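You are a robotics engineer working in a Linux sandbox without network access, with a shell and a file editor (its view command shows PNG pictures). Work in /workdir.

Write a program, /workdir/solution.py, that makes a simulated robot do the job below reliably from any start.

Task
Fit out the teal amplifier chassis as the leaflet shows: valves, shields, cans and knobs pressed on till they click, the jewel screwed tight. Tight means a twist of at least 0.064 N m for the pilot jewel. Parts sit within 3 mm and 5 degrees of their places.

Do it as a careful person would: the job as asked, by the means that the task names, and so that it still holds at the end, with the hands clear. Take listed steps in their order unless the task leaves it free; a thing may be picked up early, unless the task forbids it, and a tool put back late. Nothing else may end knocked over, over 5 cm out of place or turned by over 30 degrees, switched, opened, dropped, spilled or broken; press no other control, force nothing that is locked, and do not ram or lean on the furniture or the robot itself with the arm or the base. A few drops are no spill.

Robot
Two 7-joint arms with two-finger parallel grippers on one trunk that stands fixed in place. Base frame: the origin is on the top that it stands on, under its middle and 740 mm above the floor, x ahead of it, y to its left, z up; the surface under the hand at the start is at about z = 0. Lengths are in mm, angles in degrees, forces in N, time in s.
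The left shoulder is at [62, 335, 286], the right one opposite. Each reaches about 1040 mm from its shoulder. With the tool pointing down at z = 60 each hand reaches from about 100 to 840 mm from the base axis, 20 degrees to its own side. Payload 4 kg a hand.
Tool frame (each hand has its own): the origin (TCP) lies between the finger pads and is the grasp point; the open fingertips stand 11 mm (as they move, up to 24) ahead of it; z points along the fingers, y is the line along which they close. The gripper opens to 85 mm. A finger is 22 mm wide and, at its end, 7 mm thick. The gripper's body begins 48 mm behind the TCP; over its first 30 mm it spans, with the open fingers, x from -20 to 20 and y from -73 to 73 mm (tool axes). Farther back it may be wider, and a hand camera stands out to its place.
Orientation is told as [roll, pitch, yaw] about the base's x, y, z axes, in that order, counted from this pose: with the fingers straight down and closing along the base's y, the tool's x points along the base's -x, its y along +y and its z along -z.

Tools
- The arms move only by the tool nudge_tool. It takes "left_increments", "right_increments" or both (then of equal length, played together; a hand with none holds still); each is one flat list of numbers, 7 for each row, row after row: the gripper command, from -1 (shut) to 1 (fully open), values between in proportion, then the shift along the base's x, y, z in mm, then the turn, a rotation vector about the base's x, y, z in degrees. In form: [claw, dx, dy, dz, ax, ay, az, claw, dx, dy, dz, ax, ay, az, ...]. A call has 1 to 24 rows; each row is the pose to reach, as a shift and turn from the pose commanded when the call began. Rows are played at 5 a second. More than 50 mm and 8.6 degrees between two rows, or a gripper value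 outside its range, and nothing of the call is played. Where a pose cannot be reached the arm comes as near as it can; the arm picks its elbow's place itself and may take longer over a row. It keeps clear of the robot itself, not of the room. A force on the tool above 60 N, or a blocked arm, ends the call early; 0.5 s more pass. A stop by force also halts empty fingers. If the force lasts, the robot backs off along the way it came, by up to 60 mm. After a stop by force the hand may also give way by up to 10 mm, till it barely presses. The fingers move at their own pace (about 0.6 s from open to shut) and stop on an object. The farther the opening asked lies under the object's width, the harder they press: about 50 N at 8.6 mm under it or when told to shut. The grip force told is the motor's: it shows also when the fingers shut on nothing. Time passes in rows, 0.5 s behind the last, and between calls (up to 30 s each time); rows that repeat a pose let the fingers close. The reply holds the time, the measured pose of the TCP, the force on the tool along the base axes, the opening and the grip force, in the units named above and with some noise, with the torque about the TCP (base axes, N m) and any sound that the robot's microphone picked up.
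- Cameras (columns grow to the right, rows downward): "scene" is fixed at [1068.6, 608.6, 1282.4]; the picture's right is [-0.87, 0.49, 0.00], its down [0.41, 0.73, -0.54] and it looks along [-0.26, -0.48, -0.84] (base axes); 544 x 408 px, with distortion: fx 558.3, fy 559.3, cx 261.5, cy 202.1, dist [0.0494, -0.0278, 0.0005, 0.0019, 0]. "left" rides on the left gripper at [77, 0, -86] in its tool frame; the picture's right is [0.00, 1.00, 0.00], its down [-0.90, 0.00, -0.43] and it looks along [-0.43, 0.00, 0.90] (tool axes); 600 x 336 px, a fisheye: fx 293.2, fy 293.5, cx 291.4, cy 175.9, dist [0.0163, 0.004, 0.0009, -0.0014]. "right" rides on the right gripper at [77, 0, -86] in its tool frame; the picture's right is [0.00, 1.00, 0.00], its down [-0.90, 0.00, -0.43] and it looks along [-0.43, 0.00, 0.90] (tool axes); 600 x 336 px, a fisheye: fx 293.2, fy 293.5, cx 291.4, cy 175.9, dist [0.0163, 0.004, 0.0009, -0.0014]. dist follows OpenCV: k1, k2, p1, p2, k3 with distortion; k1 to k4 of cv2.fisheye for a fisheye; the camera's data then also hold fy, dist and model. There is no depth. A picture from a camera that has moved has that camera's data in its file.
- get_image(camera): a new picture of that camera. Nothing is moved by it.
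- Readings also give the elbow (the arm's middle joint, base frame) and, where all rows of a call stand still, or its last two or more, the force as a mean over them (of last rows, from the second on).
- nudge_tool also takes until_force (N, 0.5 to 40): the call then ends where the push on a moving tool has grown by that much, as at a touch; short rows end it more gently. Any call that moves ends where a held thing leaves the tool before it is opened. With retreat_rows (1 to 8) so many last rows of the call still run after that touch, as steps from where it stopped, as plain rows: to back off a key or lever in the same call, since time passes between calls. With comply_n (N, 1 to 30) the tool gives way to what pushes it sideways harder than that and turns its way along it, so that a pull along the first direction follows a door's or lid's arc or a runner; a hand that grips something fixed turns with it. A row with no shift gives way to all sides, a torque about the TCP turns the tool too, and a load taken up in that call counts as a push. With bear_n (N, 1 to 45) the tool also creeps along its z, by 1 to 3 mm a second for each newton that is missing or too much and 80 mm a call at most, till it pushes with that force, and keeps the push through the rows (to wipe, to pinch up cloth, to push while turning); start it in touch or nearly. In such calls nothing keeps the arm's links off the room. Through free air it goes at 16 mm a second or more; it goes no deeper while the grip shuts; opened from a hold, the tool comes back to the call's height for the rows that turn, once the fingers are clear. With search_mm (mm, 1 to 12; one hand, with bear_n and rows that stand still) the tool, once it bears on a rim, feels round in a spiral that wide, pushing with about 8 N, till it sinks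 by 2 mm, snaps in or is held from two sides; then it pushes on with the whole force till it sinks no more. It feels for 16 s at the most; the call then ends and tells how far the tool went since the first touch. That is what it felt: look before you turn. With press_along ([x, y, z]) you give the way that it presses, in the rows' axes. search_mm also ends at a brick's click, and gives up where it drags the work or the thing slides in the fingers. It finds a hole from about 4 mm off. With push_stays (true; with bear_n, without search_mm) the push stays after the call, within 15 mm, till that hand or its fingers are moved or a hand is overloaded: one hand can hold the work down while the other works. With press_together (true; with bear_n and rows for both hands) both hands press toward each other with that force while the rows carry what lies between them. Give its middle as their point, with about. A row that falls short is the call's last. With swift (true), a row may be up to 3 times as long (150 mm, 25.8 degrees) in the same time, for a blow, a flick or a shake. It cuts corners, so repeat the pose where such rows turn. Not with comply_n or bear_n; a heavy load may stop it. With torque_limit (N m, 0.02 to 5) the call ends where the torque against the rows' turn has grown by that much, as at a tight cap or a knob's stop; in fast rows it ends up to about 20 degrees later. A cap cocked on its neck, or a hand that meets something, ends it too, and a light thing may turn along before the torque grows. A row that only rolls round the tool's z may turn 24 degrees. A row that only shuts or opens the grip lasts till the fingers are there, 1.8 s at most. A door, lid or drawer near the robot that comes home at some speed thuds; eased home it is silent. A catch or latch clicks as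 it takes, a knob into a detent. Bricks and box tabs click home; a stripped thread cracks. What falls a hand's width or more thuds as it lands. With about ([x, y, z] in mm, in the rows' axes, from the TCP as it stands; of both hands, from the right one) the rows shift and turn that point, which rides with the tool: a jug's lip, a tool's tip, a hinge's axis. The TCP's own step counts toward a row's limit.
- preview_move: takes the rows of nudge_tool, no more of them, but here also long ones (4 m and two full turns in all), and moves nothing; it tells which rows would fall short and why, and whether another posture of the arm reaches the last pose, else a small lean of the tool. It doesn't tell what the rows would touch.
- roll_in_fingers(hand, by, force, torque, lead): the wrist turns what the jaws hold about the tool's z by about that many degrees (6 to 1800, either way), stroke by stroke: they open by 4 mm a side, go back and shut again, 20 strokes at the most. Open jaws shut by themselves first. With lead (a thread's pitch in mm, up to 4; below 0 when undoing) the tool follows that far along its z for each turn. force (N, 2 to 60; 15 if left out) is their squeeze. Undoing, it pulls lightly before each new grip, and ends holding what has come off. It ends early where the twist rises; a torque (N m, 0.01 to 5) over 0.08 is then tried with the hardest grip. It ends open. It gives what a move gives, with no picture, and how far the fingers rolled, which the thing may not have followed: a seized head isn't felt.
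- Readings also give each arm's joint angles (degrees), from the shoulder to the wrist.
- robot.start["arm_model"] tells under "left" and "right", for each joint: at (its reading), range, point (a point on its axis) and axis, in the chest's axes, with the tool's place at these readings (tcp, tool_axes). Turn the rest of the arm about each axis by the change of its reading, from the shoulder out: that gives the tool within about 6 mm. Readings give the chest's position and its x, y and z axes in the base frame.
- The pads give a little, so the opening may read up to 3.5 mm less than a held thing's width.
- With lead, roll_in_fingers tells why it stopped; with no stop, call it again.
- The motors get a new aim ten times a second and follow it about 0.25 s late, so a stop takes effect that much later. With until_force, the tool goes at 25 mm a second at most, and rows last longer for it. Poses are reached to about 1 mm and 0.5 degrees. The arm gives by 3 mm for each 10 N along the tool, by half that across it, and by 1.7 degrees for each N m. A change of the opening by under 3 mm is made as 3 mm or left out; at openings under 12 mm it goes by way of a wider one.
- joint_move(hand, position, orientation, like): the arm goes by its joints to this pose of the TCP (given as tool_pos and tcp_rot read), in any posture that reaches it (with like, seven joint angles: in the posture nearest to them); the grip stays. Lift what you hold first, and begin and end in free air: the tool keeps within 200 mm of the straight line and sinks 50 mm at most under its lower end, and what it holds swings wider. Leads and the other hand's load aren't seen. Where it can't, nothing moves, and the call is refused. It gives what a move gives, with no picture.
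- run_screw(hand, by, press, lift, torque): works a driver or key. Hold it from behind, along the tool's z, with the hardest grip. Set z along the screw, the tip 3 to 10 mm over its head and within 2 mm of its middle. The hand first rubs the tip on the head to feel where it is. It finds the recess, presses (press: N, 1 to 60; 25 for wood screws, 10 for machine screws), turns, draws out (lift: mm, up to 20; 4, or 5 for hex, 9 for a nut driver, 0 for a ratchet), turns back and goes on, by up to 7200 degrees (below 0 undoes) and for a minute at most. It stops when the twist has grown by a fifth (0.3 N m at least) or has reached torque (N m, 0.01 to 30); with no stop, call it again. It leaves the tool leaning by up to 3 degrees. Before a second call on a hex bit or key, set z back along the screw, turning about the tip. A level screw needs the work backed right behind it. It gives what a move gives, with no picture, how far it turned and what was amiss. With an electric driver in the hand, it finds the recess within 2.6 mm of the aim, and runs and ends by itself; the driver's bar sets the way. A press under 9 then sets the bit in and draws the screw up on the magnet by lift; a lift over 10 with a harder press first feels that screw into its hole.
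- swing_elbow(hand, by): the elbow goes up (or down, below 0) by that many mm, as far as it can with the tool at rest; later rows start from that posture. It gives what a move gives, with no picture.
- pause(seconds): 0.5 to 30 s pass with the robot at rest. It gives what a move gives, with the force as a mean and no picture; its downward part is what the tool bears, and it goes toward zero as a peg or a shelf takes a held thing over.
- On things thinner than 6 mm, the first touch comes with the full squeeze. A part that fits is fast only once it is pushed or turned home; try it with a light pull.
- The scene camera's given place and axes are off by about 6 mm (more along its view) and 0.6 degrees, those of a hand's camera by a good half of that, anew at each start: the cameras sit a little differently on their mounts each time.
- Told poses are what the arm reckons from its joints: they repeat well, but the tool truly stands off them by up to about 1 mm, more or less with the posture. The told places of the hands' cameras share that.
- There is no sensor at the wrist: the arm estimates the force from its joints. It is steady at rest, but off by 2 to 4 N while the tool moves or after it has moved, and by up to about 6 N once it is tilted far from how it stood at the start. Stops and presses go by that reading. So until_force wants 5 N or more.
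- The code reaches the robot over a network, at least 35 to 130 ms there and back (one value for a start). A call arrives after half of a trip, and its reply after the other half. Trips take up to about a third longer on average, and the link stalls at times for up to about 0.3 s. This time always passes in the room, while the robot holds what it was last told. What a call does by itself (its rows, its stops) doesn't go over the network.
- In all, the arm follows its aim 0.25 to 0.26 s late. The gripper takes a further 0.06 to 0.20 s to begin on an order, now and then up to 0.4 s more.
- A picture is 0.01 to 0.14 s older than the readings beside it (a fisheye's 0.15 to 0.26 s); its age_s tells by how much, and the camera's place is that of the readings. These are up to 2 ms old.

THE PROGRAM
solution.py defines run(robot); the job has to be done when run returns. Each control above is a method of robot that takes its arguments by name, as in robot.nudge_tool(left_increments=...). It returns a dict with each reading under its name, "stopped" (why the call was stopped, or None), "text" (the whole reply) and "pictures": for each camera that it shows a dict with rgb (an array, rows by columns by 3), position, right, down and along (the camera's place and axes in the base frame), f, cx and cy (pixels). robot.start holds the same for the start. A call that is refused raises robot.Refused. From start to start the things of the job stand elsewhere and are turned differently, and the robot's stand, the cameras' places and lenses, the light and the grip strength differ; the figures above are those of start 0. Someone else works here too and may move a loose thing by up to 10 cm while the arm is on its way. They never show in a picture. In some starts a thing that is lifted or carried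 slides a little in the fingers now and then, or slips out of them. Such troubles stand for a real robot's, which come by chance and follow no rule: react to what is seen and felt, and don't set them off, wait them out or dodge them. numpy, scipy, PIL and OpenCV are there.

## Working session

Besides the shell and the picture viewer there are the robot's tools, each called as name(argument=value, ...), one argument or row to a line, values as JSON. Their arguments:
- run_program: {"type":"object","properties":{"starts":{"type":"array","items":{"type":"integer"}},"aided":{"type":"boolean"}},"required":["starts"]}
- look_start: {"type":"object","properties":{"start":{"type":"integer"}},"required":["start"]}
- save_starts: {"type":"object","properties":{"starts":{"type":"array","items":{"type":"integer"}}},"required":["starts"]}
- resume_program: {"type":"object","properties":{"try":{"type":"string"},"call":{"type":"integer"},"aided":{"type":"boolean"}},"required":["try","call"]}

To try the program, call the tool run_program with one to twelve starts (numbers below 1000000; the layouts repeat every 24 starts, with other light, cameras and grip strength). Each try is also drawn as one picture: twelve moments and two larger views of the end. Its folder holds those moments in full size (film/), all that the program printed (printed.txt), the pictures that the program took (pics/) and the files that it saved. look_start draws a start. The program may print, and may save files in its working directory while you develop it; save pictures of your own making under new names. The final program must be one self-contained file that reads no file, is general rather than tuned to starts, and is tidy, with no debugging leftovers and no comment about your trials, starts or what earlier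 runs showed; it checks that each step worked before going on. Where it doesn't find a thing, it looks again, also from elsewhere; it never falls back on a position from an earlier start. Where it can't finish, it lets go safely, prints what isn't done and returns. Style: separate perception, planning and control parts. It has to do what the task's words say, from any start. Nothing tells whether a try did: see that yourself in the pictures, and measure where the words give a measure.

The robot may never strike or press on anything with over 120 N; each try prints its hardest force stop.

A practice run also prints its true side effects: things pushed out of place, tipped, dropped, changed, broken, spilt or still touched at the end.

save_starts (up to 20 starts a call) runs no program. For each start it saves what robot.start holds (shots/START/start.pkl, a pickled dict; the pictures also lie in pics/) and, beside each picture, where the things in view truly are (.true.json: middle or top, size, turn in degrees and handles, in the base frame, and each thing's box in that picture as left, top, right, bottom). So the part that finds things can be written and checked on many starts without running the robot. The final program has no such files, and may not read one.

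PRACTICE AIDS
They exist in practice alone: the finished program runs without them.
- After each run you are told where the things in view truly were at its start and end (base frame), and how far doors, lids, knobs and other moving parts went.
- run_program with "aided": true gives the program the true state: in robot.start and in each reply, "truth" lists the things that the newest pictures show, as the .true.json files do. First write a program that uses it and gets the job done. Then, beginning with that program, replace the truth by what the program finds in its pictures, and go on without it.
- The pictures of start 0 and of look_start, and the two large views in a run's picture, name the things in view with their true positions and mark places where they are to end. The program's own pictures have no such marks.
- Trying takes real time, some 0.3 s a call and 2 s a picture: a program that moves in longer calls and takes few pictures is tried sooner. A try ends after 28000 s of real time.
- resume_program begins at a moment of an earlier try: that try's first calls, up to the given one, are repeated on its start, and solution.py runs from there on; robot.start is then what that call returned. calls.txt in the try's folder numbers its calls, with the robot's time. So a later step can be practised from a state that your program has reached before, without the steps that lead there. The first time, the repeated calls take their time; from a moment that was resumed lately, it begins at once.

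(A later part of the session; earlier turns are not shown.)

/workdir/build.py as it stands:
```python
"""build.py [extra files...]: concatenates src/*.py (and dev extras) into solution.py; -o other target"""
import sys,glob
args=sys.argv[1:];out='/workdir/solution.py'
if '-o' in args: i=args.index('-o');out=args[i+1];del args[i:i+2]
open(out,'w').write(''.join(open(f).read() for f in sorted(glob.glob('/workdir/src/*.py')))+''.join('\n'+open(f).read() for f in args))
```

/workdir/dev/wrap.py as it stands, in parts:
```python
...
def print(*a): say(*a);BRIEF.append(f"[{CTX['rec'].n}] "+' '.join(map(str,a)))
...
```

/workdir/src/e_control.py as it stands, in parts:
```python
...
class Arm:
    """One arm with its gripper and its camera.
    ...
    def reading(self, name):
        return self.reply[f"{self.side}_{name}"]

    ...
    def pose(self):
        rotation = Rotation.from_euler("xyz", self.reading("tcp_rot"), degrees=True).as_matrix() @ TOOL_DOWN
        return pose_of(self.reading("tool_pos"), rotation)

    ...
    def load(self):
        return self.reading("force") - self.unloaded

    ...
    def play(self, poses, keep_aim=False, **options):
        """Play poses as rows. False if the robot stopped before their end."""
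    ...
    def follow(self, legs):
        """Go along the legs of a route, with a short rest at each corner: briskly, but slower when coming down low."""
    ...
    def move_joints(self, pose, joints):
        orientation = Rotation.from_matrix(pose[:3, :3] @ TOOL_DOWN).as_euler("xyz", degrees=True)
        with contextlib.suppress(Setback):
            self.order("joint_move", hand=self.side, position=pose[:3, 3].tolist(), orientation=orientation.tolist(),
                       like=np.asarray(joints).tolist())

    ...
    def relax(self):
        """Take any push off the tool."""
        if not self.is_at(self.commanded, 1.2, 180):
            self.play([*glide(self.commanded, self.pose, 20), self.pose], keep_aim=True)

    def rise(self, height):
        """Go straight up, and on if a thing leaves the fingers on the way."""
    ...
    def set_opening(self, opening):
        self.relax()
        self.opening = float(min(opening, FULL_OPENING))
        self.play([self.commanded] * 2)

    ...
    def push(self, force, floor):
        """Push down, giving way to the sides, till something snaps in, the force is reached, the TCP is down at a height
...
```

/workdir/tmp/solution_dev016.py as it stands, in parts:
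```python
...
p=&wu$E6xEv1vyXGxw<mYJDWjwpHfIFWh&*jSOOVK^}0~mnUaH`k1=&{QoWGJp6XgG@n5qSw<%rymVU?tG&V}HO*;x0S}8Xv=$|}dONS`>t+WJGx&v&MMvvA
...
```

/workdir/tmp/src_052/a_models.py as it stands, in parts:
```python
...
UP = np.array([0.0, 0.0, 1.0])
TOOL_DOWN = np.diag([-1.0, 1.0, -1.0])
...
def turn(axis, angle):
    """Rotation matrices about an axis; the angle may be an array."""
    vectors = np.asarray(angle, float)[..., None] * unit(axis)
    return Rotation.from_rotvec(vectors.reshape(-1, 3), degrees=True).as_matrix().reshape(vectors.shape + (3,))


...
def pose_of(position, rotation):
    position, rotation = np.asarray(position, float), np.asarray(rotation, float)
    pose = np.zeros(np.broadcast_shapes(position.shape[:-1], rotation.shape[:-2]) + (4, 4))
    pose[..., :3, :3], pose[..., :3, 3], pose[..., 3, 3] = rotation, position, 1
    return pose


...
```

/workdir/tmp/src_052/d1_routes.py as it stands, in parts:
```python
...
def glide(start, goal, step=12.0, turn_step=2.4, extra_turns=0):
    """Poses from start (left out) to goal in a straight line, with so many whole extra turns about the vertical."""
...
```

View /workdir/runs/054_start160/film.png

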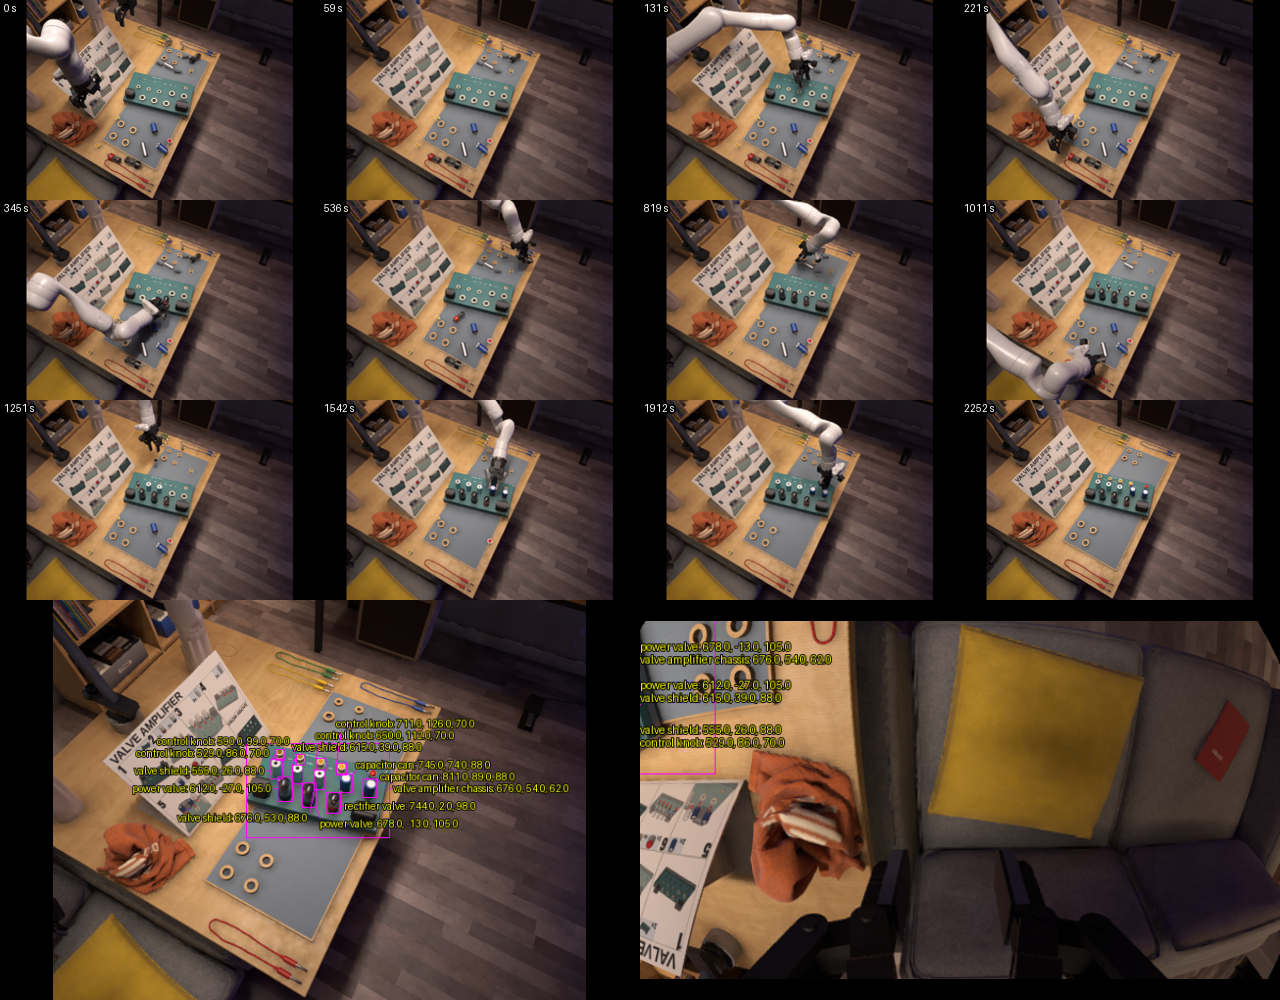

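```bash
cd /workdir && ls runs/054_start160/pics | head -8; ls runs/054_start160/pics | wc -l; cat runs/054_start160/pics/$(ls runs/054_start160/pics | grep json | sed -n 100p) | head -c 900; echo; python3 - <<'E'
import re
L=[l.split() for l in open('/workdir/runs/054_start160/calls.txt')]
out=[];prev=0;run=[]
for l in L:
    n,t,name=int(l[0]),float(l[1]),l[3]
    if 820<t<1260: out.append(f"{n}:{name[0]}{t-prev:.0f}" if name!='nudge_tool' or t-prev>4 else '.')
    prev=t
print(' '.join(out))
E
```

```text
000_left.json
000_left.png
000_right.json
000_right.png
000_scene.json
000_scene.png
010_left.json
010_left.png
400
{"position": [624.4, -351.0, 119.2], "right": [-0.0713, 0.9974, -0.0007], "down": [0.5672, 0.0411, 0.8226], "along": [0.8206, 0.0582, -0.5686], "f": 293.2, "cx": 291.4, "cy": 175.9, "fy": 293.5, "dist": [0.0163, 0.004, 0.0009, -0.0014], "model": "fisheye", "age_s": 0.207}
. . . 451:n5 452:s2 453:g0 . 455:g0 . . . . . . . . . . . . 468:n7 469:g0 . 471:g0 . 473:g0 . 475:n4 476:s2 477:g0 . . . 481:n6 . 483:g0 . . . . . 489:g0 . 491:g0 . 493:s2 494:g0 . 496:n5 497:s2 . 499:s2 . 501:g0 . . . 505:n5 506:s2 507:g0 . 509:g0 . . . . . . . . . . 520:n5 521:n6 . 523:s2 524:g0 . 526:g0 . 528:g0 . 530:n4 531:g0 . . . 535:n5 536:g0 . 538:g0 . . . . . . . . . . . 550:n8 551:g0 . 553:s2 554:g0 555:n5 556:g0 557:n7 . 559:n6 . 561:g0 . . . 565:n6 . 567:g0 . 569:g0 . . . . . . . . . . . . . . . . . 587:n7 588:g0 . 590:s1 591:g0 592:n6 593:g0 594:n4 . 596:s1 597:g0 . . . 601:n5 602:g0 . . . . . 608:g0 609:n6 610:n5 611:s2 612:g0 613:n5 614:g0 . . 617:g0 . . . 621:n5 . 623:g0 . 625:g0 . . . . . 631:n6 . . . . . . . 639:n5 640:g0 . 642:g0 643:n6 644:n5 . 646:g0 . 648:n5 649:n5 . 651:g0 . . . 655:n6 656:s2 . 658:g0 . . . . . 664:g0 . 666:g0 . 668:g0 . . 671:g0 . .
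```

```bash
cd /workdir && python3 - <<'E'
import json,glob,numpy as np
L=[l.split() for l in open('/workdir/runs/054_start160/calls.txt')]
G=[int(l[0]) for l in L if l[3]=='get_image']
F=[f for f in sorted(glob.glob('runs/054_start160/pics/*.json')) if not f.split('/')[-1].startswith('000')]
F.sort(key=lambda f:int(f.split('/')[-1].split('_')[0]))
print(len(G),len(F),F[:3],G[:3])
for f in F:
    n=int(f.split('/')[-1].split('_')[0])
    if 470<n<800:
        d=json.load(open(f));R=np.array([d['right'],d['down'],d['along']]).T
        C=np.array([[0,1,0],[-0.9029,0,-0.4298],[-0.4298,0,0.9029]]).T
        T=R@C.T;p=np.array(d['position'])-T@[77,0,-86]
        if 500<p[0]<860 and -60<p[1]<150 and p[2]<215: print(f.split('/')[-1][:-5],np.round(p).astype(int).tolist(),'lean',round(np.degrees(np.arccos(-T[2,2]))),end=' | ')
E
```

```text
197 197 ['runs/054_start160/pics/010_left.json', 'runs/054_start160/pics/012_left.json', 'runs/054_start160/pics/015_left.json'] [8, 10, 12]
501_left [671, 71, 189] lean 60 | 503_left [671, 71, 111] lean 60 | 557_left [611, 57, 188] lean 60 | 559_left [611, 57, 111] lean 60 | 587_right [539, 37, 190] lean 45 | 589_right [539, 37, 111] lean 45 | 619_left [675, 64, 202] lean 45 | 621_left [675, 65, 168] lean 45 | 677_left [612, 55, 197] lean 60 | 679_left [610, 55, 164] lean 60 | 757_left [552, 41, 197] lean 60 | 759_left [551, 42, 164] lean 60 | 786_left [803, 103, 196] lean 60 | 788_left [803, 103, 116] lean 60 | 
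```

```bash
cd /workdir && python3 - <<'E'
import json,glob,numpy as np
L=[l.split() for l in open('/workdir/runs/054_start160/calls.txt')]
G=[int(l[0]) for l in L if l[3]=='get_image']
F=[f for f in glob.glob('runs/054_start160/pics/*.json') if not f.split('/')[-1].startswith('000')]
F.sort(key=lambda f:int(f.split('/')[-1].split('_')[0]))
M={int(f.split('/')[-1].split('_')[0]):g for f,g in zip(F,G)}
print({k:M[k] for k in (501,503,557,559,587,589,619,621,677,679,757,759,786)})
def show(a,b):
    print(' '.join(f"{l[0]}:{l[3][0]}{float(l[1])-float(p[1]):.1f}" for p,l in zip(L,L[1:]) if a<=int(l[0])<=b))
show(M[501],M[557]);show(M[619],M[677]+3)
E
python3 - <<'E'
from PIL import Image
import glob
fs=['503_left','557_left','559_left','589_right','619_left','621_left']
W=Image.new('RGB',(1200,1008))
for i,f in enumerate(fs): W.paste(Image.open(f'/workdir/runs/054_start160/pics/{f}.png'),(600*(i%2),336*(i//2)))
W.save('/workdir/tmp/a.png')
E
```

```text
{501: 453, 503: 455, 557: 507, 559: 509, 587: 536, 589: 538, 619: 567, 621: 569, 677: 623, 679: 625, 757: 700, 759: 702, 786: 729}
453:g0.1 454:n3.4 455:g0.1 456:n1.4 457:n1.1 458:n1.2 459:n1.2 460:n1.1 461:n1.2 462:n1.1 463:n1.2 464:n1.1 465:n1.0 466:n1.2 467:n1.4 468:n6.8 469:g0.1 470:n2.9 471:g0.1 472:n3.1 473:g0.1 474:n3.1 475:n4.4 476:s1.9 477:g0.0 478:n3.1 479:n1.4 480:n1.3 481:n5.5 482:n1.1 483:g0.1 484:n1.0 485:n2.8 486:n1.8 487:n1.4 488:n2.7 489:g0.1 490:n2.9 491:g0.1 492:n2.9 493:s1.8 494:g0.1 495:n1.8 496:n5.0 497:s2.0 498:n2.0 499:s2.0 500:n1.4 501:g0.0 502:n3.1 503:n1.4 504:n1.3 505:n4.6 506:s1.8 507:g0.0
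567:g0.1 568:n2.3 569:g0.1 570:n3.5 571:n1.2 572:n1.2 573:n1.1 574:n1.2 575:n1.2 576:n0.9 577:n1.2 578:n1.2 579:n1.1 580:n1.2 581:n1.1 582:n1.2 583:n1.2 584:n0.9 585:n1.2 586:n1.3 587:n6.6 588:g0.1 589:n3.4 590:s1.4 591:g0.1 592:n5.5 593:g0.0 594:n4.1 595:n2.3 596:s1.3 597:g0.1 598:n3.1 599:n1.3 600:n1.6 601:n5.2 602:g0.1 603:n1.0 604:n3.0 605:n1.1 606:n1.4 607:n4.0 608:g0.2 609:n5.5 610:n5.2 611:s2.0 612:g0.1 613:n5.1 614:g0.0 615:n2.8 616:n3.6 617:g0.1 618:n3.0 619:n1.4 620:n1.5 621:n5.4 622:n1.2 623:g0.1 624:n2.3 625:g0.1 626:n3.6
```

View /workdir/tmp/a.png

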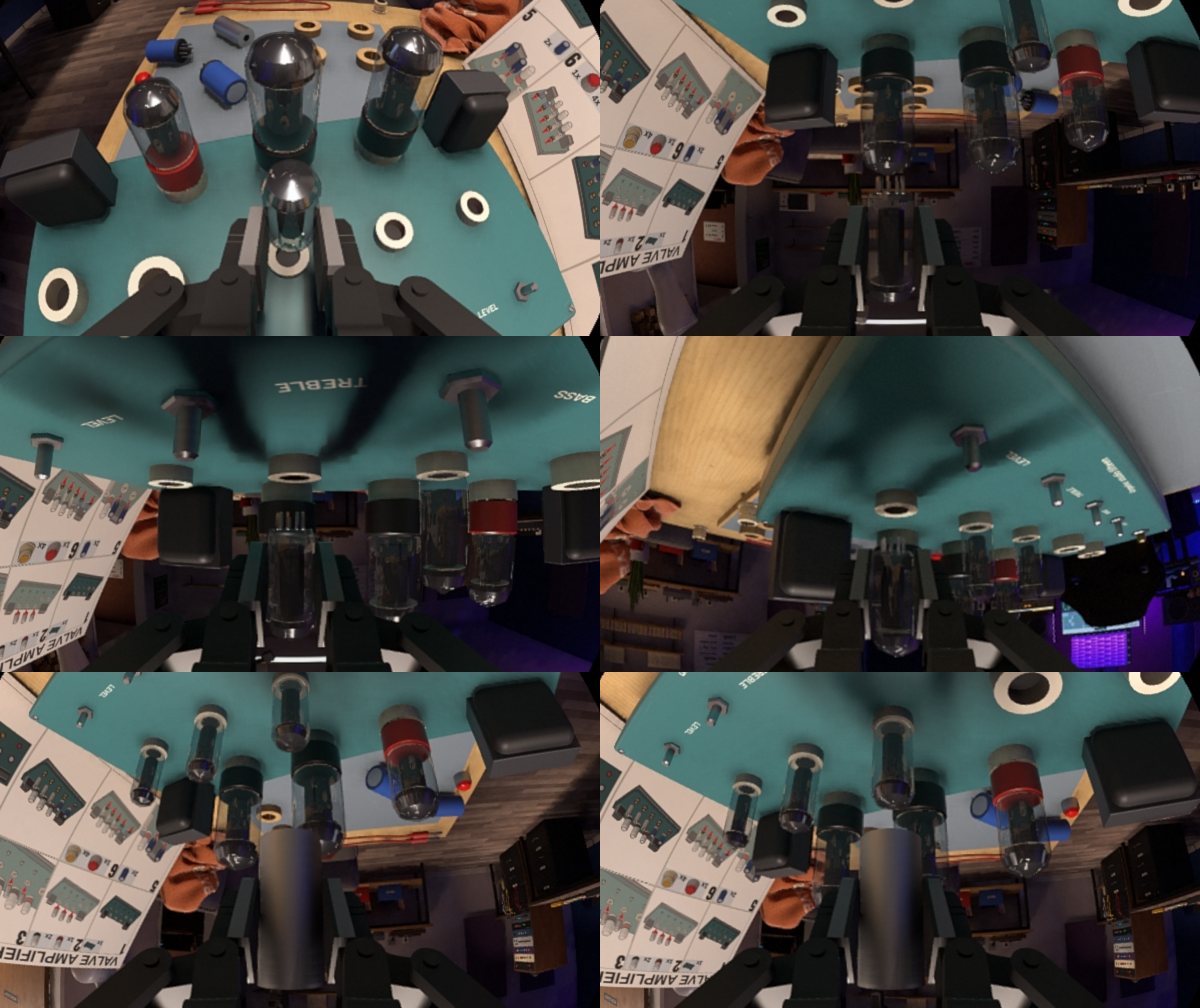

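```bash
cd /workdir && cat > solution.py <<'E'
def run(robot):
    s = robot.start
    print([l for l in s.get("text", "").splitlines() if l.startswith(("heard", "stopped", "left_tool_pos", "left_force"))])
    print([(t["name"][:8], list(map(int, t["centre"])), t.get("tilt")) for t in s.get("truth", []) if "small" in t["name"] or "shield" in t["name"]])
E
```

```text
(no output)
```

resume_program(
  try="054_start160",
  call=569,
  aided=true,
)

```text
start 160: the program ran to its end; ended at 1051 s after 0 calls; force stops 0; side effects: va shield2 is still touched; picture: runs/055_start160/film.png
truly, at the start (base frame, mm): valve amplifier chassis middle [674.0, 55.0, 62.0], turned -167.0 degrees; small valve middle [701.0, 261.0, 22.0], turned 106.0 degrees; small valve middle [691.0, 390.0, 22.0], turned -66.0 degrees; small valve middle [568.0, 262.0, 22.0], turned -92.0 degrees; valve shield middle [633.0, 272.0, 25.0], turned -98.0 degrees; valve shield middle [537.0, 455.0, 21.0], turned 178.0 degrees; valve shield middle [751.0, -260.0, 25.0], turned -137.0 degrees; power valve middle [734.0, -340.0, 18.0], turned -91.0 degrees; power valve middle [755.0, 406.0, 30.0], turned -19.0 degrees; rectifier valve middle [642.0, -365.0, 16.0], turned -80.0 degrees; capacitor can middle [747.0, -144.0, 28.0], turned -139.0 degrees; capacitor can middle [826.0, -213.0, 28.0], turned -94.0 degrees; control knob middle [539.0, -182.0, 22.0], turned 31.0 degrees; control knob middle [531.0, -353.0, 10.0], turned -39.0 degrees; control knob middle [643.0, 468.0, 10.0], turned 150.0 degrees; control knob middle [772.0, 304.0, 22.0], turned -54.0 degrees
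truly, at the end (base frame, mm): valve amplifier chassis middle [675.0, 55.0, 62.0], turned -167.0 degrees; small valve middle [554.0, 26.0, 86.0], turned 147.0 degrees; small valve middle [614.0, 40.0, 86.0], turned 101.0 degrees; small valve middle [675.0, 53.0, 86.0], turned 101.0 degrees; valve shield middle [538.0, 456.0, 21.0], turned 177.0 degrees; valve shield middle [674.0, 51.0, 158.0], turned 55.0 degrees; power valve middle [611.0, -27.0, 105.0], turned -85.0 degrees; power valve middle [677.0, -12.0, 105.0], turned -125.0 degrees; rectifier valve middle [742.0, 2.0, 98.0], turned 70.0 degrees; capacitor can middle [747.0, -144.0, 28.0], turned -139.0 degrees; capacitor can middle [827.0, -213.0, 28.0], turned -94.0 degrees; control knob middle [539.0, -182.0, 22.0], turned 31.0 degrees; control knob middle [516.0, -397.0, 10.0], turned -40.0 degrees; control knob middle [772.0, 304.0, 22.0], turned -54.0 degrees; pilot jewel middle [846.0, -160.0, 23.0], turned 120.0 degrees; amplifier board middle [690.0, 60.0, 12.0], turned 90.0 degrees
[]
[('small va', [554, 26, 86], 1), ('small va', [614, 40, 86], 0), ('small va', [675, 53, 86], 0), ('valve sh', [634, 272, 25], 90), ('valve sh', [538, 456, 21], 75), ('valve sh', [674, 51, 158], 1)]
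```

resume_program(
  try="054_start160",
  call=583,
  aided=true,
)

```text
start 160: the program ran to its end; ended at 1069 s after 0 calls; force stops 0; side effects: va shield2 is still touched; picture: runs/056_start160/film.png
truly, at the start (base frame, mm): valve amplifier chassis middle [674.0, 55.0, 62.0], turned -167.0 degrees; small valve middle [701.0, 261.0, 22.0], turned 106.0 degrees; small valve middle [691.0, 390.0, 22.0], turned -66.0 degrees; small valve middle [568.0, 262.0, 22.0], turned -92.0 degrees; valve shield middle [633.0, 272.0, 25.0], turned -98.0 degrees; valve shield middle [537.0, 455.0, 21.0], turned 178.0 degrees; valve shield middle [751.0, -260.0, 25.0], turned -137.0 degrees; power valve middle [734.0, -340.0, 18.0], turned -91.0 degrees; power valve middle [755.0, 406.0, 30.0], turned -19.0 degrees; rectifier valve middle [642.0, -365.0, 16.0], turned -80.0 degrees; capacitor can middle [747.0, -144.0, 28.0], turned -139.0 degrees; capacitor can middle [826.0, -213.0, 28.0], turned -94.0 degrees; control knob middle [539.0, -182.0, 22.0], turned 31.0 degrees; control knob middle [531.0, -353.0, 10.0], turned -39.0 degrees; control knob middle [643.0, 468.0, 10.0], turned 150.0 degrees; control knob middle [772.0, 304.0, 22.0], turned -54.0 degrees
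truly, at the end (base frame, mm): valve amplifier chassis middle [675.0, 55.0, 62.0], turned -167.0 degrees; small valve middle [554.0, 26.0, 86.0], turned 147.0 degrees; small valve middle [614.0, 39.0, 86.0], turned 101.0 degrees; small valve middle [674.0, 52.0, 88.0], turned 102.0 degrees; valve shield middle [634.0, 272.0, 25.0], turned -98.0 degrees; valve shield middle [538.0, 456.0, 21.0], turned 177.0 degrees; valve shield middle [675.0, 53.0, 88.0], turned 59.0 degrees; power valve middle [611.0, -27.0, 105.0], turned -85.0 degrees; power valve middle [677.0, -12.0, 105.0], turned -125.0 degrees; rectifier valve middle [743.0, 2.0, 98.0], turned 70.0 degrees; capacitor can middle [747.0, -144.0, 28.0], turned -139.0 degrees; capacitor can middle [827.0, -213.0, 28.0], turned -94.0 degrees; control knob middle [539.0, -182.0, 22.0], turned 31.0 degrees; control knob middle [516.0, -397.0, 10.0], turned -40.0 degrees; control knob middle [772.0, 304.0, 22.0], turned -54.0 degrees; pilot jewel middle [846.0, -160.0, 23.0], turned 120.0 degrees
['left_tool_pos: [677.5, 65.9, 92.5]', 'left_force: [-3.3, 1.4, 21.6]', 'heard: snap']
[('small va', [554, 26, 86], 1), ('small va', [614, 39, 86], 0), ('small va', [674, 52, 88], 3), ('valve sh', [538, 456, 21], 75), ('valve sh', [675, 53, 88], 0)]
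```

resume_program(
  try="054_start160",
  call=572,
  aided=true,
)

```text
start 160: the program ran to its end; ended at 1057 s after 0 calls; force stops 0; side effects: va shield2 is still touched; picture: runs/057_start160/film.png
truly, at the start (base frame, mm): valve amplifier chassis middle [674.0, 55.0, 62.0], turned -167.0 degrees; small valve middle [701.0, 261.0, 22.0], turned 106.0 degrees; small valve middle [691.0, 390.0, 22.0], turned -66.0 degrees; small valve middle [568.0, 262.0, 22.0], turned -92.0 degrees; valve shield middle [633.0, 272.0, 25.0], turned -98.0 degrees; valve shield middle [537.0, 455.0, 21.0], turned 178.0 degrees; valve shield middle [751.0, -260.0, 25.0], turned -137.0 degrees; power valve middle [734.0, -340.0, 18.0], turned -91.0 degrees; power valve middle [755.0, 406.0, 30.0], turned -19.0 degrees; rectifier valve middle [642.0, -365.0, 16.0], turned -80.0 degrees; capacitor can middle [747.0, -144.0, 28.0], turned -139.0 degrees; capacitor can middle [826.0, -213.0, 28.0], turned -94.0 degrees; control knob middle [539.0, -182.0, 22.0], turned 31.0 degrees; control knob middle [531.0, -353.0, 10.0], turned -39.0 degrees; control knob middle [643.0, 468.0, 10.0], turned 150.0 degrees; control knob middle [772.0, 304.0, 22.0], turned -54.0 degrees
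truly, at the end (base frame, mm): valve amplifier chassis middle [675.0, 55.0, 62.0], turned -167.0 degrees; small valve middle [554.0, 26.0, 86.0], turned 147.0 degrees; small valve middle [614.0, 40.0, 86.0], turned 101.0 degrees; small valve middle [675.0, 53.0, 86.0], turned 101.0 degrees; valve shield middle [634.0, 272.0, 25.0], turned -98.0 degrees; valve shield middle [538.0, 456.0, 21.0], turned 177.0 degrees; valve shield middle [674.0, 51.0, 96.0], turned 55.0 degrees; power valve middle [611.0, -27.0, 105.0], turned -85.0 degrees; power valve middle [677.0, -12.0, 105.0], turned -125.0 degrees; rectifier valve middle [742.0, 2.0, 98.0], turned 70.0 degrees; capacitor can middle [747.0, -144.0, 28.0], turned -139.0 degrees; capacitor can middle [827.0, -213.0, 28.0], turned -94.0 degrees; control knob middle [539.0, -182.0, 22.0], turned 31.0 degrees; control knob middle [516.0, -397.0, 10.0], turned -40.0 degrees; control knob middle [772.0, 304.0, 22.0], turned -54.0 degrees; pilot jewel middle [846.0, -160.0, 23.0], turned 120.0 degrees
['left_tool_pos: [677.2, 65.6, 106.0]', 'left_force: [-0.7, 2.1, 1.3]']
[('small va', [554, 26, 86], 1), ('small va', [614, 40, 86], 0), ('small va', [675, 53, 86], 1), ('valve sh', [538, 456, 21], 75), ('valve sh', [674, 51, 96], 1)]
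```

resume_program(
  try="054_start160",
  call=575,
  aided=true,
)

```text
start 160: the program ran to its end; ended at 1060 s after 0 calls; force stops 0; side effects: va shield2 is still touched; picture: runs/058_start160/film.png
truly, at the start (base frame, mm): valve amplifier chassis middle [674.0, 55.0, 62.0], turned -167.0 degrees; small valve middle [701.0, 261.0, 22.0], turned 106.0 degrees; small valve middle [691.0, 390.0, 22.0], turned -66.0 degrees; small valve middle [568.0, 262.0, 22.0], turned -92.0 degrees; valve shield middle [633.0, 272.0, 25.0], turned -98.0 degrees; valve shield middle [537.0, 455.0, 21.0], turned 178.0 degrees; valve shield middle [751.0, -260.0, 25.0], turned -137.0 degrees; power valve middle [734.0, -340.0, 18.0], turned -91.0 degrees; power valve middle [755.0, 406.0, 30.0], turned -19.0 degrees; rectifier valve middle [642.0, -365.0, 16.0], turned -80.0 degrees; capacitor can middle [747.0, -144.0, 28.0], turned -139.0 degrees; capacitor can middle [826.0, -213.0, 28.0], turned -94.0 degrees; control knob middle [539.0, -182.0, 22.0], turned 31.0 degrees; control knob middle [531.0, -353.0, 10.0], turned -39.0 degrees; control knob middle [643.0, 468.0, 10.0], turned 150.0 degrees; control knob middle [772.0, 304.0, 22.0], turned -54.0 degrees
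truly, at the end (base frame, mm): valve amplifier chassis middle [675.0, 55.0, 62.0], turned -167.0 degrees; small valve middle [554.0, 26.0, 86.0], turned 147.0 degrees; small valve middle [614.0, 40.0, 86.0], turned 101.0 degrees; small valve middle [675.0, 53.0, 86.0], turned 101.0 degrees; valve shield middle [634.0, 272.0, 25.0], turned -98.0 degrees; valve shield middle [538.0, 456.0, 21.0], turned 177.0 degrees; valve shield middle [675.0, 51.0, 96.0], turned 55.0 degrees; power valve middle [611.0, -27.0, 105.0], turned -85.0 degrees; power valve middle [677.0, -12.0, 105.0], turned -125.0 degrees; rectifier valve middle [742.0, 2.0, 98.0], turned 70.0 degrees; capacitor can middle [747.0, -144.0, 28.0], turned -139.0 degrees; capacitor can middle [827.0, -213.0, 28.0], turned -94.0 degrees; control knob middle [539.0, -182.0, 22.0], turned 31.0 degrees; control knob middle [516.0, -397.0, 10.0], turned -40.0 degrees; control knob middle [772.0, 304.0, 22.0], turned -54.0 degrees; pilot jewel middle [846.0, -160.0, 23.0], turned 120.0 degrees
['left_tool_pos: [677.6, 65.4, 105.5]', 'left_force: [-2.7, 4.0, 11.0]']
[('small va', [554, 26, 86], 1), ('small va', [614, 40, 86], 0), ('small va', [675, 53, 86], 1), ('valve sh', [538, 456, 21], 75), ('valve sh', [675, 51, 96], 0)]
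```

resume_program(
  try="054_start160",
  call=576,
  aided=true,
)

```text
start 160: the program ran to its end; ended at 1061 s after 0 calls; force stops 0; side effects: va shield2 is still touched; picture: runs/059_start160/film.png
truly, at the start (base frame, mm): valve amplifier chassis middle [674.0, 55.0, 62.0], turned -167.0 degrees; small valve middle [701.0, 261.0, 22.0], turned 106.0 degrees; small valve middle [691.0, 390.0, 22.0], turned -66.0 degrees; small valve middle [568.0, 262.0, 22.0], turned -92.0 degrees; valve shield middle [633.0, 272.0, 25.0], turned -98.0 degrees; valve shield middle [537.0, 455.0, 21.0], turned 178.0 degrees; valve shield middle [751.0, -260.0, 25.0], turned -137.0 degrees; power valve middle [734.0, -340.0, 18.0], turned -91.0 degrees; power valve middle [755.0, 406.0, 30.0], turned -19.0 degrees; rectifier valve middle [642.0, -365.0, 16.0], turned -80.0 degrees; capacitor can middle [747.0, -144.0, 28.0], turned -139.0 degrees; capacitor can middle [826.0, -213.0, 28.0], turned -94.0 degrees; control knob middle [539.0, -182.0, 22.0], turned 31.0 degrees; control knob middle [531.0, -353.0, 10.0], turned -39.0 degrees; control knob middle [643.0, 468.0, 10.0], turned 150.0 degrees; control knob middle [772.0, 304.0, 22.0], turned -54.0 degrees
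truly, at the end (base frame, mm): valve amplifier chassis middle [675.0, 55.0, 62.0], turned -167.0 degrees; small valve middle [554.0, 26.0, 86.0], turned 147.0 degrees; small valve middle [614.0, 39.0, 86.0], turned 101.0 degrees; valve shield middle [634.0, 272.0, 25.0], turned -98.0 degrees; valve shield middle [538.0, 456.0, 21.0], turned 177.0 degrees; valve shield middle [675.0, 51.0, 96.0], turned 55.0 degrees; power valve middle [611.0, -27.0, 105.0], turned -85.0 degrees; power valve middle [677.0, -12.0, 105.0], turned -125.0 degrees; rectifier valve middle [742.0, 2.0, 98.0], turned 70.0 degrees; capacitor can middle [747.0, -144.0, 28.0], turned -139.0 degrees; capacitor can middle [827.0, -213.0, 28.0], turned -94.0 degrees; control knob middle [539.0, -182.0, 22.0], turned 31.0 degrees; control knob middle [516.0, -397.0, 10.0], turned -40.0 degrees; control knob middle [772.0, 304.0, 22.0], turned -54.0 degrees; pilot jewel middle [846.0, -160.0, 23.0], turned 120.0 degrees; amplifier board middle [690.0, 60.0, 12.0], turned 90.0 degrees
['left_tool_pos: [677.6, 65.3, 105.5]', 'left_force: [-0.4, 1.2, 0.8]']
[('small va', [554, 26, 86], 1), ('small va', [614, 39, 86], 0), ('valve sh', [634, 272, 25], 90), ('valve sh', [538, 456, 21], 75), ('valve sh', [675, 51, 96], 1)]
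```

resume_program(
  try="054_start160",
  call=581,
  aided=true,
)

```text
start 160: the program ran to its end; ended at 1067 s after 0 calls; force stops 0; side effects: va shield2 is still touched; va shield2 does not stay where it was left; picture: runs/060_start160/film.png
truly, at the start (base frame, mm): valve amplifier chassis middle [674.0, 55.0, 62.0], turned -167.0 degrees; small valve middle [701.0, 261.0, 22.0], turned 106.0 degrees; small valve middle [691.0, 390.0, 22.0], turned -66.0 degrees; small valve middle [568.0, 262.0, 22.0], turned -92.0 degrees; valve shield middle [633.0, 272.0, 25.0], turned -98.0 degrees; valve shield middle [537.0, 455.0, 21.0], turned 178.0 degrees; valve shield middle [751.0, -260.0, 25.0], turned -137.0 degrees; power valve middle [734.0, -340.0, 18.0], turned -91.0 degrees; power valve middle [755.0, 406.0, 30.0], turned -19.0 degrees; rectifier valve middle [642.0, -365.0, 16.0], turned -80.0 degrees; capacitor can middle [747.0, -144.0, 28.0], turned -139.0 degrees; capacitor can middle [826.0, -213.0, 28.0], turned -94.0 degrees; control knob middle [539.0, -182.0, 22.0], turned 31.0 degrees; control knob middle [531.0, -353.0, 10.0], turned -39.0 degrees; control knob middle [643.0, 468.0, 10.0], turned 150.0 degrees; control knob middle [772.0, 304.0, 22.0], turned -54.0 degrees
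truly, at the end (base frame, mm): valve amplifier chassis middle [675.0, 55.0, 62.0], turned -167.0 degrees; small valve middle [554.0, 26.0, 86.0], turned 147.0 degrees; small valve middle [614.0, 39.0, 86.0], turned 101.0 degrees; valve shield middle [634.0, 272.0, 25.0], turned -98.0 degrees; valve shield middle [538.0, 456.0, 21.0], turned 177.0 degrees; valve shield middle [674.0, 46.0, 94.0], turned 57.0 degrees; power valve middle [611.0, -27.0, 105.0], turned -85.0 degrees; power valve middle [677.0, -12.0, 105.0], turned -125.0 degrees; rectifier valve middle [742.0, 2.0, 98.0], turned 70.0 degrees; capacitor can middle [747.0, -144.0, 28.0], turned -139.0 degrees; capacitor can middle [827.0, -213.0, 28.0], turned -94.0 degrees; control knob middle [539.0, -182.0, 22.0], turned 31.0 degrees; control knob middle [516.0, -397.0, 10.0], turned -40.0 degrees; control knob middle [772.0, 304.0, 22.0], turned -54.0 degrees; pilot jewel middle [846.0, -160.0, 23.0], turned 120.0 degrees; amplifier board middle [690.0, 60.0, 12.0], turned 90.0 degrees
['left_tool_pos: [676.8, 61.3, 102.1]', 'left_force: [-4.2, -2.0, 24.1]']
[('small va', [554, 26, 86], 1), ('small va', [614, 39, 86], 0), ('valve sh', [634, 272, 25], 90), ('valve sh', [538, 456, 21], 75), ('valve sh', [674, 46, 94], 10)]
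```

```bash
cd /workdir && cp tmp/sol_053.py solution.py && cat > tmp/sh.py <<'E'
import re,glob,collections,numpy as np,sys
S=collections.defaultdict(list)
for f in sorted(sum((glob.glob(f'/workdir/runs/{r}_*/trace.txt') for r in ('043','046','052','053')),[])):
    kind=None
    for l in open(f):
        if m:=re.search(r'PICK \w+ (\w+ \w+) .*lean (\d+) grip (\d+).*-> (.*)',l): kind,grip=m[1],int(m[3]);fin='SEAT' in m[4];err=None
        elif 'FASTEN' in l: fin=False
        elif m:=re.search(r'held err \[(.*)\] tilt',l): err=[float(x) for x in m[1].split(',')]
        elif 'pushes' in l and kind and fin:
            P=re.findall(r'(spiral)?\[(-?[\d.]+),(-?[\d.]+),(-?[\d.]+)\](?:@(-?\d+)/(\d+)(S?))?',l)
            if P: S[kind].append((f[14:-10],grip,err,P))
for kind,seat in (('valve shield',57),('control knob',60),('pilot jewel',59.5)):
    v=S[kind];print(kind,len(v))
    E=np.array([q[2][2] for q in v if q[2]]);
    if len(E): print(' held z err',np.percentile(E,[0,3,25,50,75,97,100]).round(1))
    for sp in (False,True):
        h=[float(q[3][0][3])-seat for q in v if (len(q[3])>1 and bool(q[3][1][0]))==sp]
        print(' spiral',sp,sorted(collections.Counter(np.floor(h).astype(int).tolist()).items()))
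for q in S['valve shield']:
    h=float(q[3][0][3])-57
    if 2.3<h<6: print(q[0],q[1],q[2],[(p[0][:1]+f'{float(p[3])-57:.1f}'+(f'@{p[4]}{p[6]}' if p[4] else '')) for p in q[3]])
E
python3 tmp/sh.py | cut -c1-220
```

```text
valve shield 146
 held z err [-3.  -2.2 -0.7  0.1  0.7  2.   2.6]
 spiral False [(-1, 3), (0, 9), (1, 14), (2, 4), (3, 1), (4, 1)]
 spiral True [(4, 1), (5, 6), (6, 19), (7, 29), (8, 42), (9, 16), (10, 1)]
control knob 188
 held z err [-3.  -1.  -0.4 -0.2  0.1  0.6  0.9]
 spiral False [(-5, 1), (-1, 1), (0, 9), (1, 69), (5, 1)]
 spiral True [(9, 1), (10, 16), (11, 82), (12, 8)]
pilot jewel 47
 spiral False [(0, 1), (2, 2), (3, 29), (4, 3)]
 spiral True [(8, 1), (9, 11)]
043_start90 30 [1.3, 1.1, -2.6] ['4.8@12', 's-1.4', '-3.3@21S']
043_start95 45 [0.4, 0.8, -1.5] ['5.9@10', 's-0.6', '-2.2@26S']
046_start103 60 [-0.5, 0.2, -2.2] ['5.8@10', 's-0.3', '-2.3@31S']
046_start105 30 [-0.6, 0.2, 2.0] ['2.7@11', '1.1@25S']
052_start135 60 [0.2, 0.1, 2.5] ['4.0@10', '2.9@16S']
052_start138 60 [0.2, 0.5, -3.0] ['5.5@10', 's-0.8', '-3.3@22S']
052_start139 45 [-1.1, 0.2, -2.8] ['5.2@12', 's-1.4', '-4.5@30S']
052_start144 45 [0.4, -0.7, 2.6] ['3.8@9', '2.3@24S']
053_start138 30 [0.8, 1.6, -2.7] ['5.1@12', 's-1.8', '-3.2@26S']
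053_start146 60 [-0.0, -0.3, -1.9] ['5.8@12', 's-0.4', '-2.1@20S']
```

```bash
cd /workdir && cat > dev/x_160.py <<'E'
import pickle
def run(robot):
    s=robot.start
    if 'arm_model' not in s: s['arm_model']=pickle.load(open('/workdir/shots/15/start.pkl','rb'))['arm_model']
    a=Arm(robot,'left');a.opening=0
    def tell(w):
        r=a.reply
        print(w,np.round(a.pose[:3,3],1).tolist(),np.round(a.reading('force')).tolist(),str(r['stopped'])[:200],a.sounds,[(t["name"][:8],list(map(int,t["centre"])),t.get("tilt")) for t in r.get("truth",[]) if abs(t['centre'][0]-675)<9 and abs(t['centre'][1]-52)<9 and 'chassis' not in t['name']],[l[:230] for l in r['text'].splitlines() if 'touch' in l or 'felt' in l])
    for k in range(3):
        a.play([a.commanded]*5,bear_n=10,search_mm=2.5,press_along=[0,0,-1]);tell(f'spiral{k}')
        if "now the measured one" not in str(a.reply["stopped"]): a.move_joints(a.pose,a.reading("joint angles"))
        if k<2:
            a.push(11,80);tell('dab')
    a.push(44,80);tell('push');a.relax();a.set_opening(38);a.rise(45);tell('end')
E
python3 build.py dev/x_160.py
```

```text
(no output)
```

resume_program(
  try="054_start160",
  call=575,
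  aided=true,
)

```text
start 160: the program ran to its end; ended at 1119 s after 19 calls; force stops 0; side effects: none; picture: runs/061_start160/film.png
truly, at the start (base frame, mm): valve amplifier chassis middle [674.0, 55.0, 62.0], turned -167.0 degrees; small valve middle [701.0, 261.0, 22.0], turned 106.0 degrees; small valve middle [691.0, 390.0, 22.0], turned -66.0 degrees; small valve middle [568.0, 262.0, 22.0], turned -92.0 degrees; valve shield middle [633.0, 272.0, 25.0], turned -98.0 degrees; valve shield middle [537.0, 455.0, 21.0], turned 178.0 degrees; valve shield middle [751.0, -260.0, 25.0], turned -137.0 degrees; power valve middle [734.0, -340.0, 18.0], turned -91.0 degrees; power valve middle [755.0, 406.0, 30.0], turned -19.0 degrees; rectifier valve middle [642.0, -365.0, 16.0], turned -80.0 degrees; capacitor can middle [747.0, -144.0, 28.0], turned -139.0 degrees; capacitor can middle [826.0, -213.0, 28.0], turned -94.0 degrees; control knob middle [539.0, -182.0, 22.0], turned 31.0 degrees; control knob middle [531.0, -353.0, 10.0], turned -39.0 degrees; control knob middle [643.0, 468.0, 10.0], turned 150.0 degrees; control knob middle [772.0, 304.0, 22.0], turned -54.0 degrees
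truly, at the end (base frame, mm): valve amplifier chassis middle [675.0, 55.0, 62.0], turned -167.0 degrees; small valve middle [554.0, 26.0, 86.0], turned 147.0 degrees; small valve middle [615.0, 39.0, 86.0], turned 101.0 degrees; valve shield middle [538.0, 456.0, 21.0], turned 177.0 degrees; valve shield middle [675.0, 53.0, 88.0], turned 56.0 degrees; power valve middle [611.0, -27.0, 105.0], turned -85.0 degrees; power valve middle [677.0, -12.0, 105.0], turned -125.0 degrees; rectifier valve middle [743.0, 2.0, 98.0], turned 70.0 degrees; capacitor can middle [747.0, -144.0, 28.0], turned -139.0 degrees; capacitor can middle [827.0, -213.0, 28.0], turned -94.0 degrees; control knob middle [540.0, -182.0, 22.0], turned 31.0 degrees; control knob middle [516.0, -397.0, 10.0], turned -40.0 degrees; control knob middle [773.0, 304.0, 22.0], turned -54.0 degrees; pilot jewel middle [847.0, -160.0, 23.0], turned 120.0 degrees; amplifier board middle [691.0, 60.0, 12.0], turned 90.0 degrees; amplifier leaflet middle [332.0, -26.0, 133.0], turned 88.0 degrees
spiral0 [678.3, 68.8, 98.4] [-1.0, -1.0, 3.0] stopped in row 5 (left hand): it sank and bears again, or is held from two sides; the commanded pose is now the measured one  [('valve sh', [675, 54, 89], 2)] ['the left tool went since the first touch: [0.6, 3.3, -7.0]']
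dab [678.5, 68.5, 98.0] [-4.0, 0.0, 11.0] None  [('valve sh', [675, 54, 89], 2)] []
spiral1 [676.2, 69.3, 98.4] [1.0, -2.0, 6.0] None  [('valve sh', [674, 54, 89], 3)] ['the left tool went since the first touch: [-2.3, 0.9, 0.2]']
dab [676.9, 69.2, 98.2] [-4.0, 1.0, 10.0] None  [('valve sh', [675, 54, 89], 3)] []
spiral2 [676.4, 70.0, 97.9] [-5.0, -1.0, 10.0] None  [('valve sh', [674, 55, 89], 4)] ['the left tool went since the first touch: [-0.5, 1.1, -0.2]']
push [676.9, 68.7, 95.4] [-2.0, -0.0, 25.0] None heard: snap [('valve sh', [675, 53, 88], 1)] []
end [677.2, 68.2, 140.2] [-2.0, -0.0, -0.0] None heard: snap [('valve sh', [675, 53, 88], 0)] []
```

```bash
cd /workdir && cat >> dev/x_160.py <<'E'
    a.rise(60);a.opening=85
    for shift in ((0,0,0),(-60,0,0),(0,-60,0)):
        g=pose_of(np.add((675,52,230),shift),turn(UP,-100)@TOOL_DOWN);a.follow([glide(a.pose,g)]);a.reply=robot.get_image(camera='left')|{k:v for k,v in a.reply.items() if k not in('truth','pictures')};tell('look')
E
python3 build.py dev/x_160.py
```

```text
(no output)
```

resume_program(
  try="054_start160",
  call=575,
  aided=true,
)

```text
start 160: the program ran to its end; ended at 1126 s after 26 calls; force stops 0; side effects: none; picture: runs/062_start160/film.png
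truly, at the start (base frame, mm): valve amplifier chassis middle [674.0, 55.0, 62.0], turned -167.0 degrees; small valve middle [701.0, 261.0, 22.0], turned 106.0 degrees; small valve middle [691.0, 390.0, 22.0], turned -66.0 degrees; small valve middle [568.0, 262.0, 22.0], turned -92.0 degrees; valve shield middle [633.0, 272.0, 25.0], turned -98.0 degrees; valve shield middle [537.0, 455.0, 21.0], turned 178.0 degrees; valve shield middle [751.0, -260.0, 25.0], turned -137.0 degrees; power valve middle [734.0, -340.0, 18.0], turned -91.0 degrees; power valve middle [755.0, 406.0, 30.0], turned -19.0 degrees; rectifier valve middle [642.0, -365.0, 16.0], turned -80.0 degrees; capacitor can middle [747.0, -144.0, 28.0], turned -139.0 degrees; capacitor can middle [826.0, -213.0, 28.0], turned -94.0 degrees; control knob middle [539.0, -182.0, 22.0], turned 31.0 degrees; control knob middle [531.0, -353.0, 10.0], turned -39.0 degrees; control knob middle [643.0, 468.0, 10.0], turned 150.0 degrees; control knob middle [772.0, 304.0, 22.0], turned -54.0 degrees
truly, at the end (base frame, mm): valve amplifier chassis middle [675.0, 55.0, 62.0], turned -167.0 degrees; small valve middle [554.0, 26.0, 86.0], turned 147.0 degrees; small valve middle [615.0, 39.0, 86.0], turned 101.0 degrees; small valve middle [674.0, 53.0, 86.0], turned 101.0 degrees; valve shield middle [634.0, 272.0, 25.0], turned -98.0 degrees; valve shield middle [538.0, 456.0, 21.0], turned 177.0 degrees; valve shield middle [675.0, 53.0, 88.0], turned 56.0 degrees; power valve middle [611.0, -27.0, 105.0], turned -85.0 degrees; power valve middle [677.0, -12.0, 105.0], turned -125.0 degrees; rectifier valve middle [743.0, 2.0, 98.0], turned 70.0 degrees; capacitor can middle [747.0, -144.0, 28.0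], turned -139.0 degrees; capacitor can middle [827.0, -213.0, 28.0], turned -94.0 degrees; control knob middle [540.0, -182.0, 22.0], turned 31.0 degrees; control knob middle [516.0, -397.0, 10.0], turned -40.0 degrees; control knob middle [643.0, 468.0, 10.0], turned 150.0 degrees; control knob middle [773.0, 304.0, 22.0], turned -54.0 degrees
spiral0 [678.3, 68.8, 98.4] [-1.0, -1.0, 3.0] stopped in row 5 (left hand): it sank and bears again, or is held from two sides; the commanded pose is now the measured one  [('valve sh', [675, 54, 89], 2)] ['the left tool went since the first touch: [0.6, 3.3, -7.0]']
dab [678.5, 68.5, 98.0] [-4.0, 0.0, 11.0] None  [('valve sh', [675, 54, 89], 2)] []
spiral1 [676.2, 69.3, 98.4] [1.0, -2.0, 6.0] None  [('valve sh', [674, 54, 89], 3)] ['the left tool went since the first touch: [-2.3, 0.9, 0.2]']
dab [676.9, 69.2, 98.2] [-4.0, 1.0, 10.0] None  [('valve sh', [675, 54, 89], 3)] []
spiral2 [676.4, 70.0, 97.9] [-5.0, -1.0, 10.0] None  [('valve sh', [674, 55, 89], 4)] ['the left tool went since the first touch: [-0.5, 1.1, -0.2]']
push [676.9, 68.7, 95.4] [-2.0, -0.0, 25.0] None heard: snap [('valve sh', [675, 53, 88], 1)] []
end [677.1, 68.2, 140.1] [-2.0, -0.0, -0.0] None heard: snap [('valve sh', [675, 53, 88], 0)] []
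look [674.7, 52.0, 229.5] [0.0, -0.0, 1.0] None heard: snap [('small va', [674, 53, 86], 2), ('valve sh', [675, 53, 88], 0)] []
look [615.1, 51.6, 231.1] [-1.0, -2.0, 1.0] None heard: snap [('small va', [674, 53, 86], 2), ('valve sh', [675, 53, 88], 0)] []
look [666.2, -0.3, 229.3] [-0.0, -0.0, 2.0] None heard: snap [('small va', [674, 53, 86], 2), ('valve sh', [675, 53, 88], 0)] []
```

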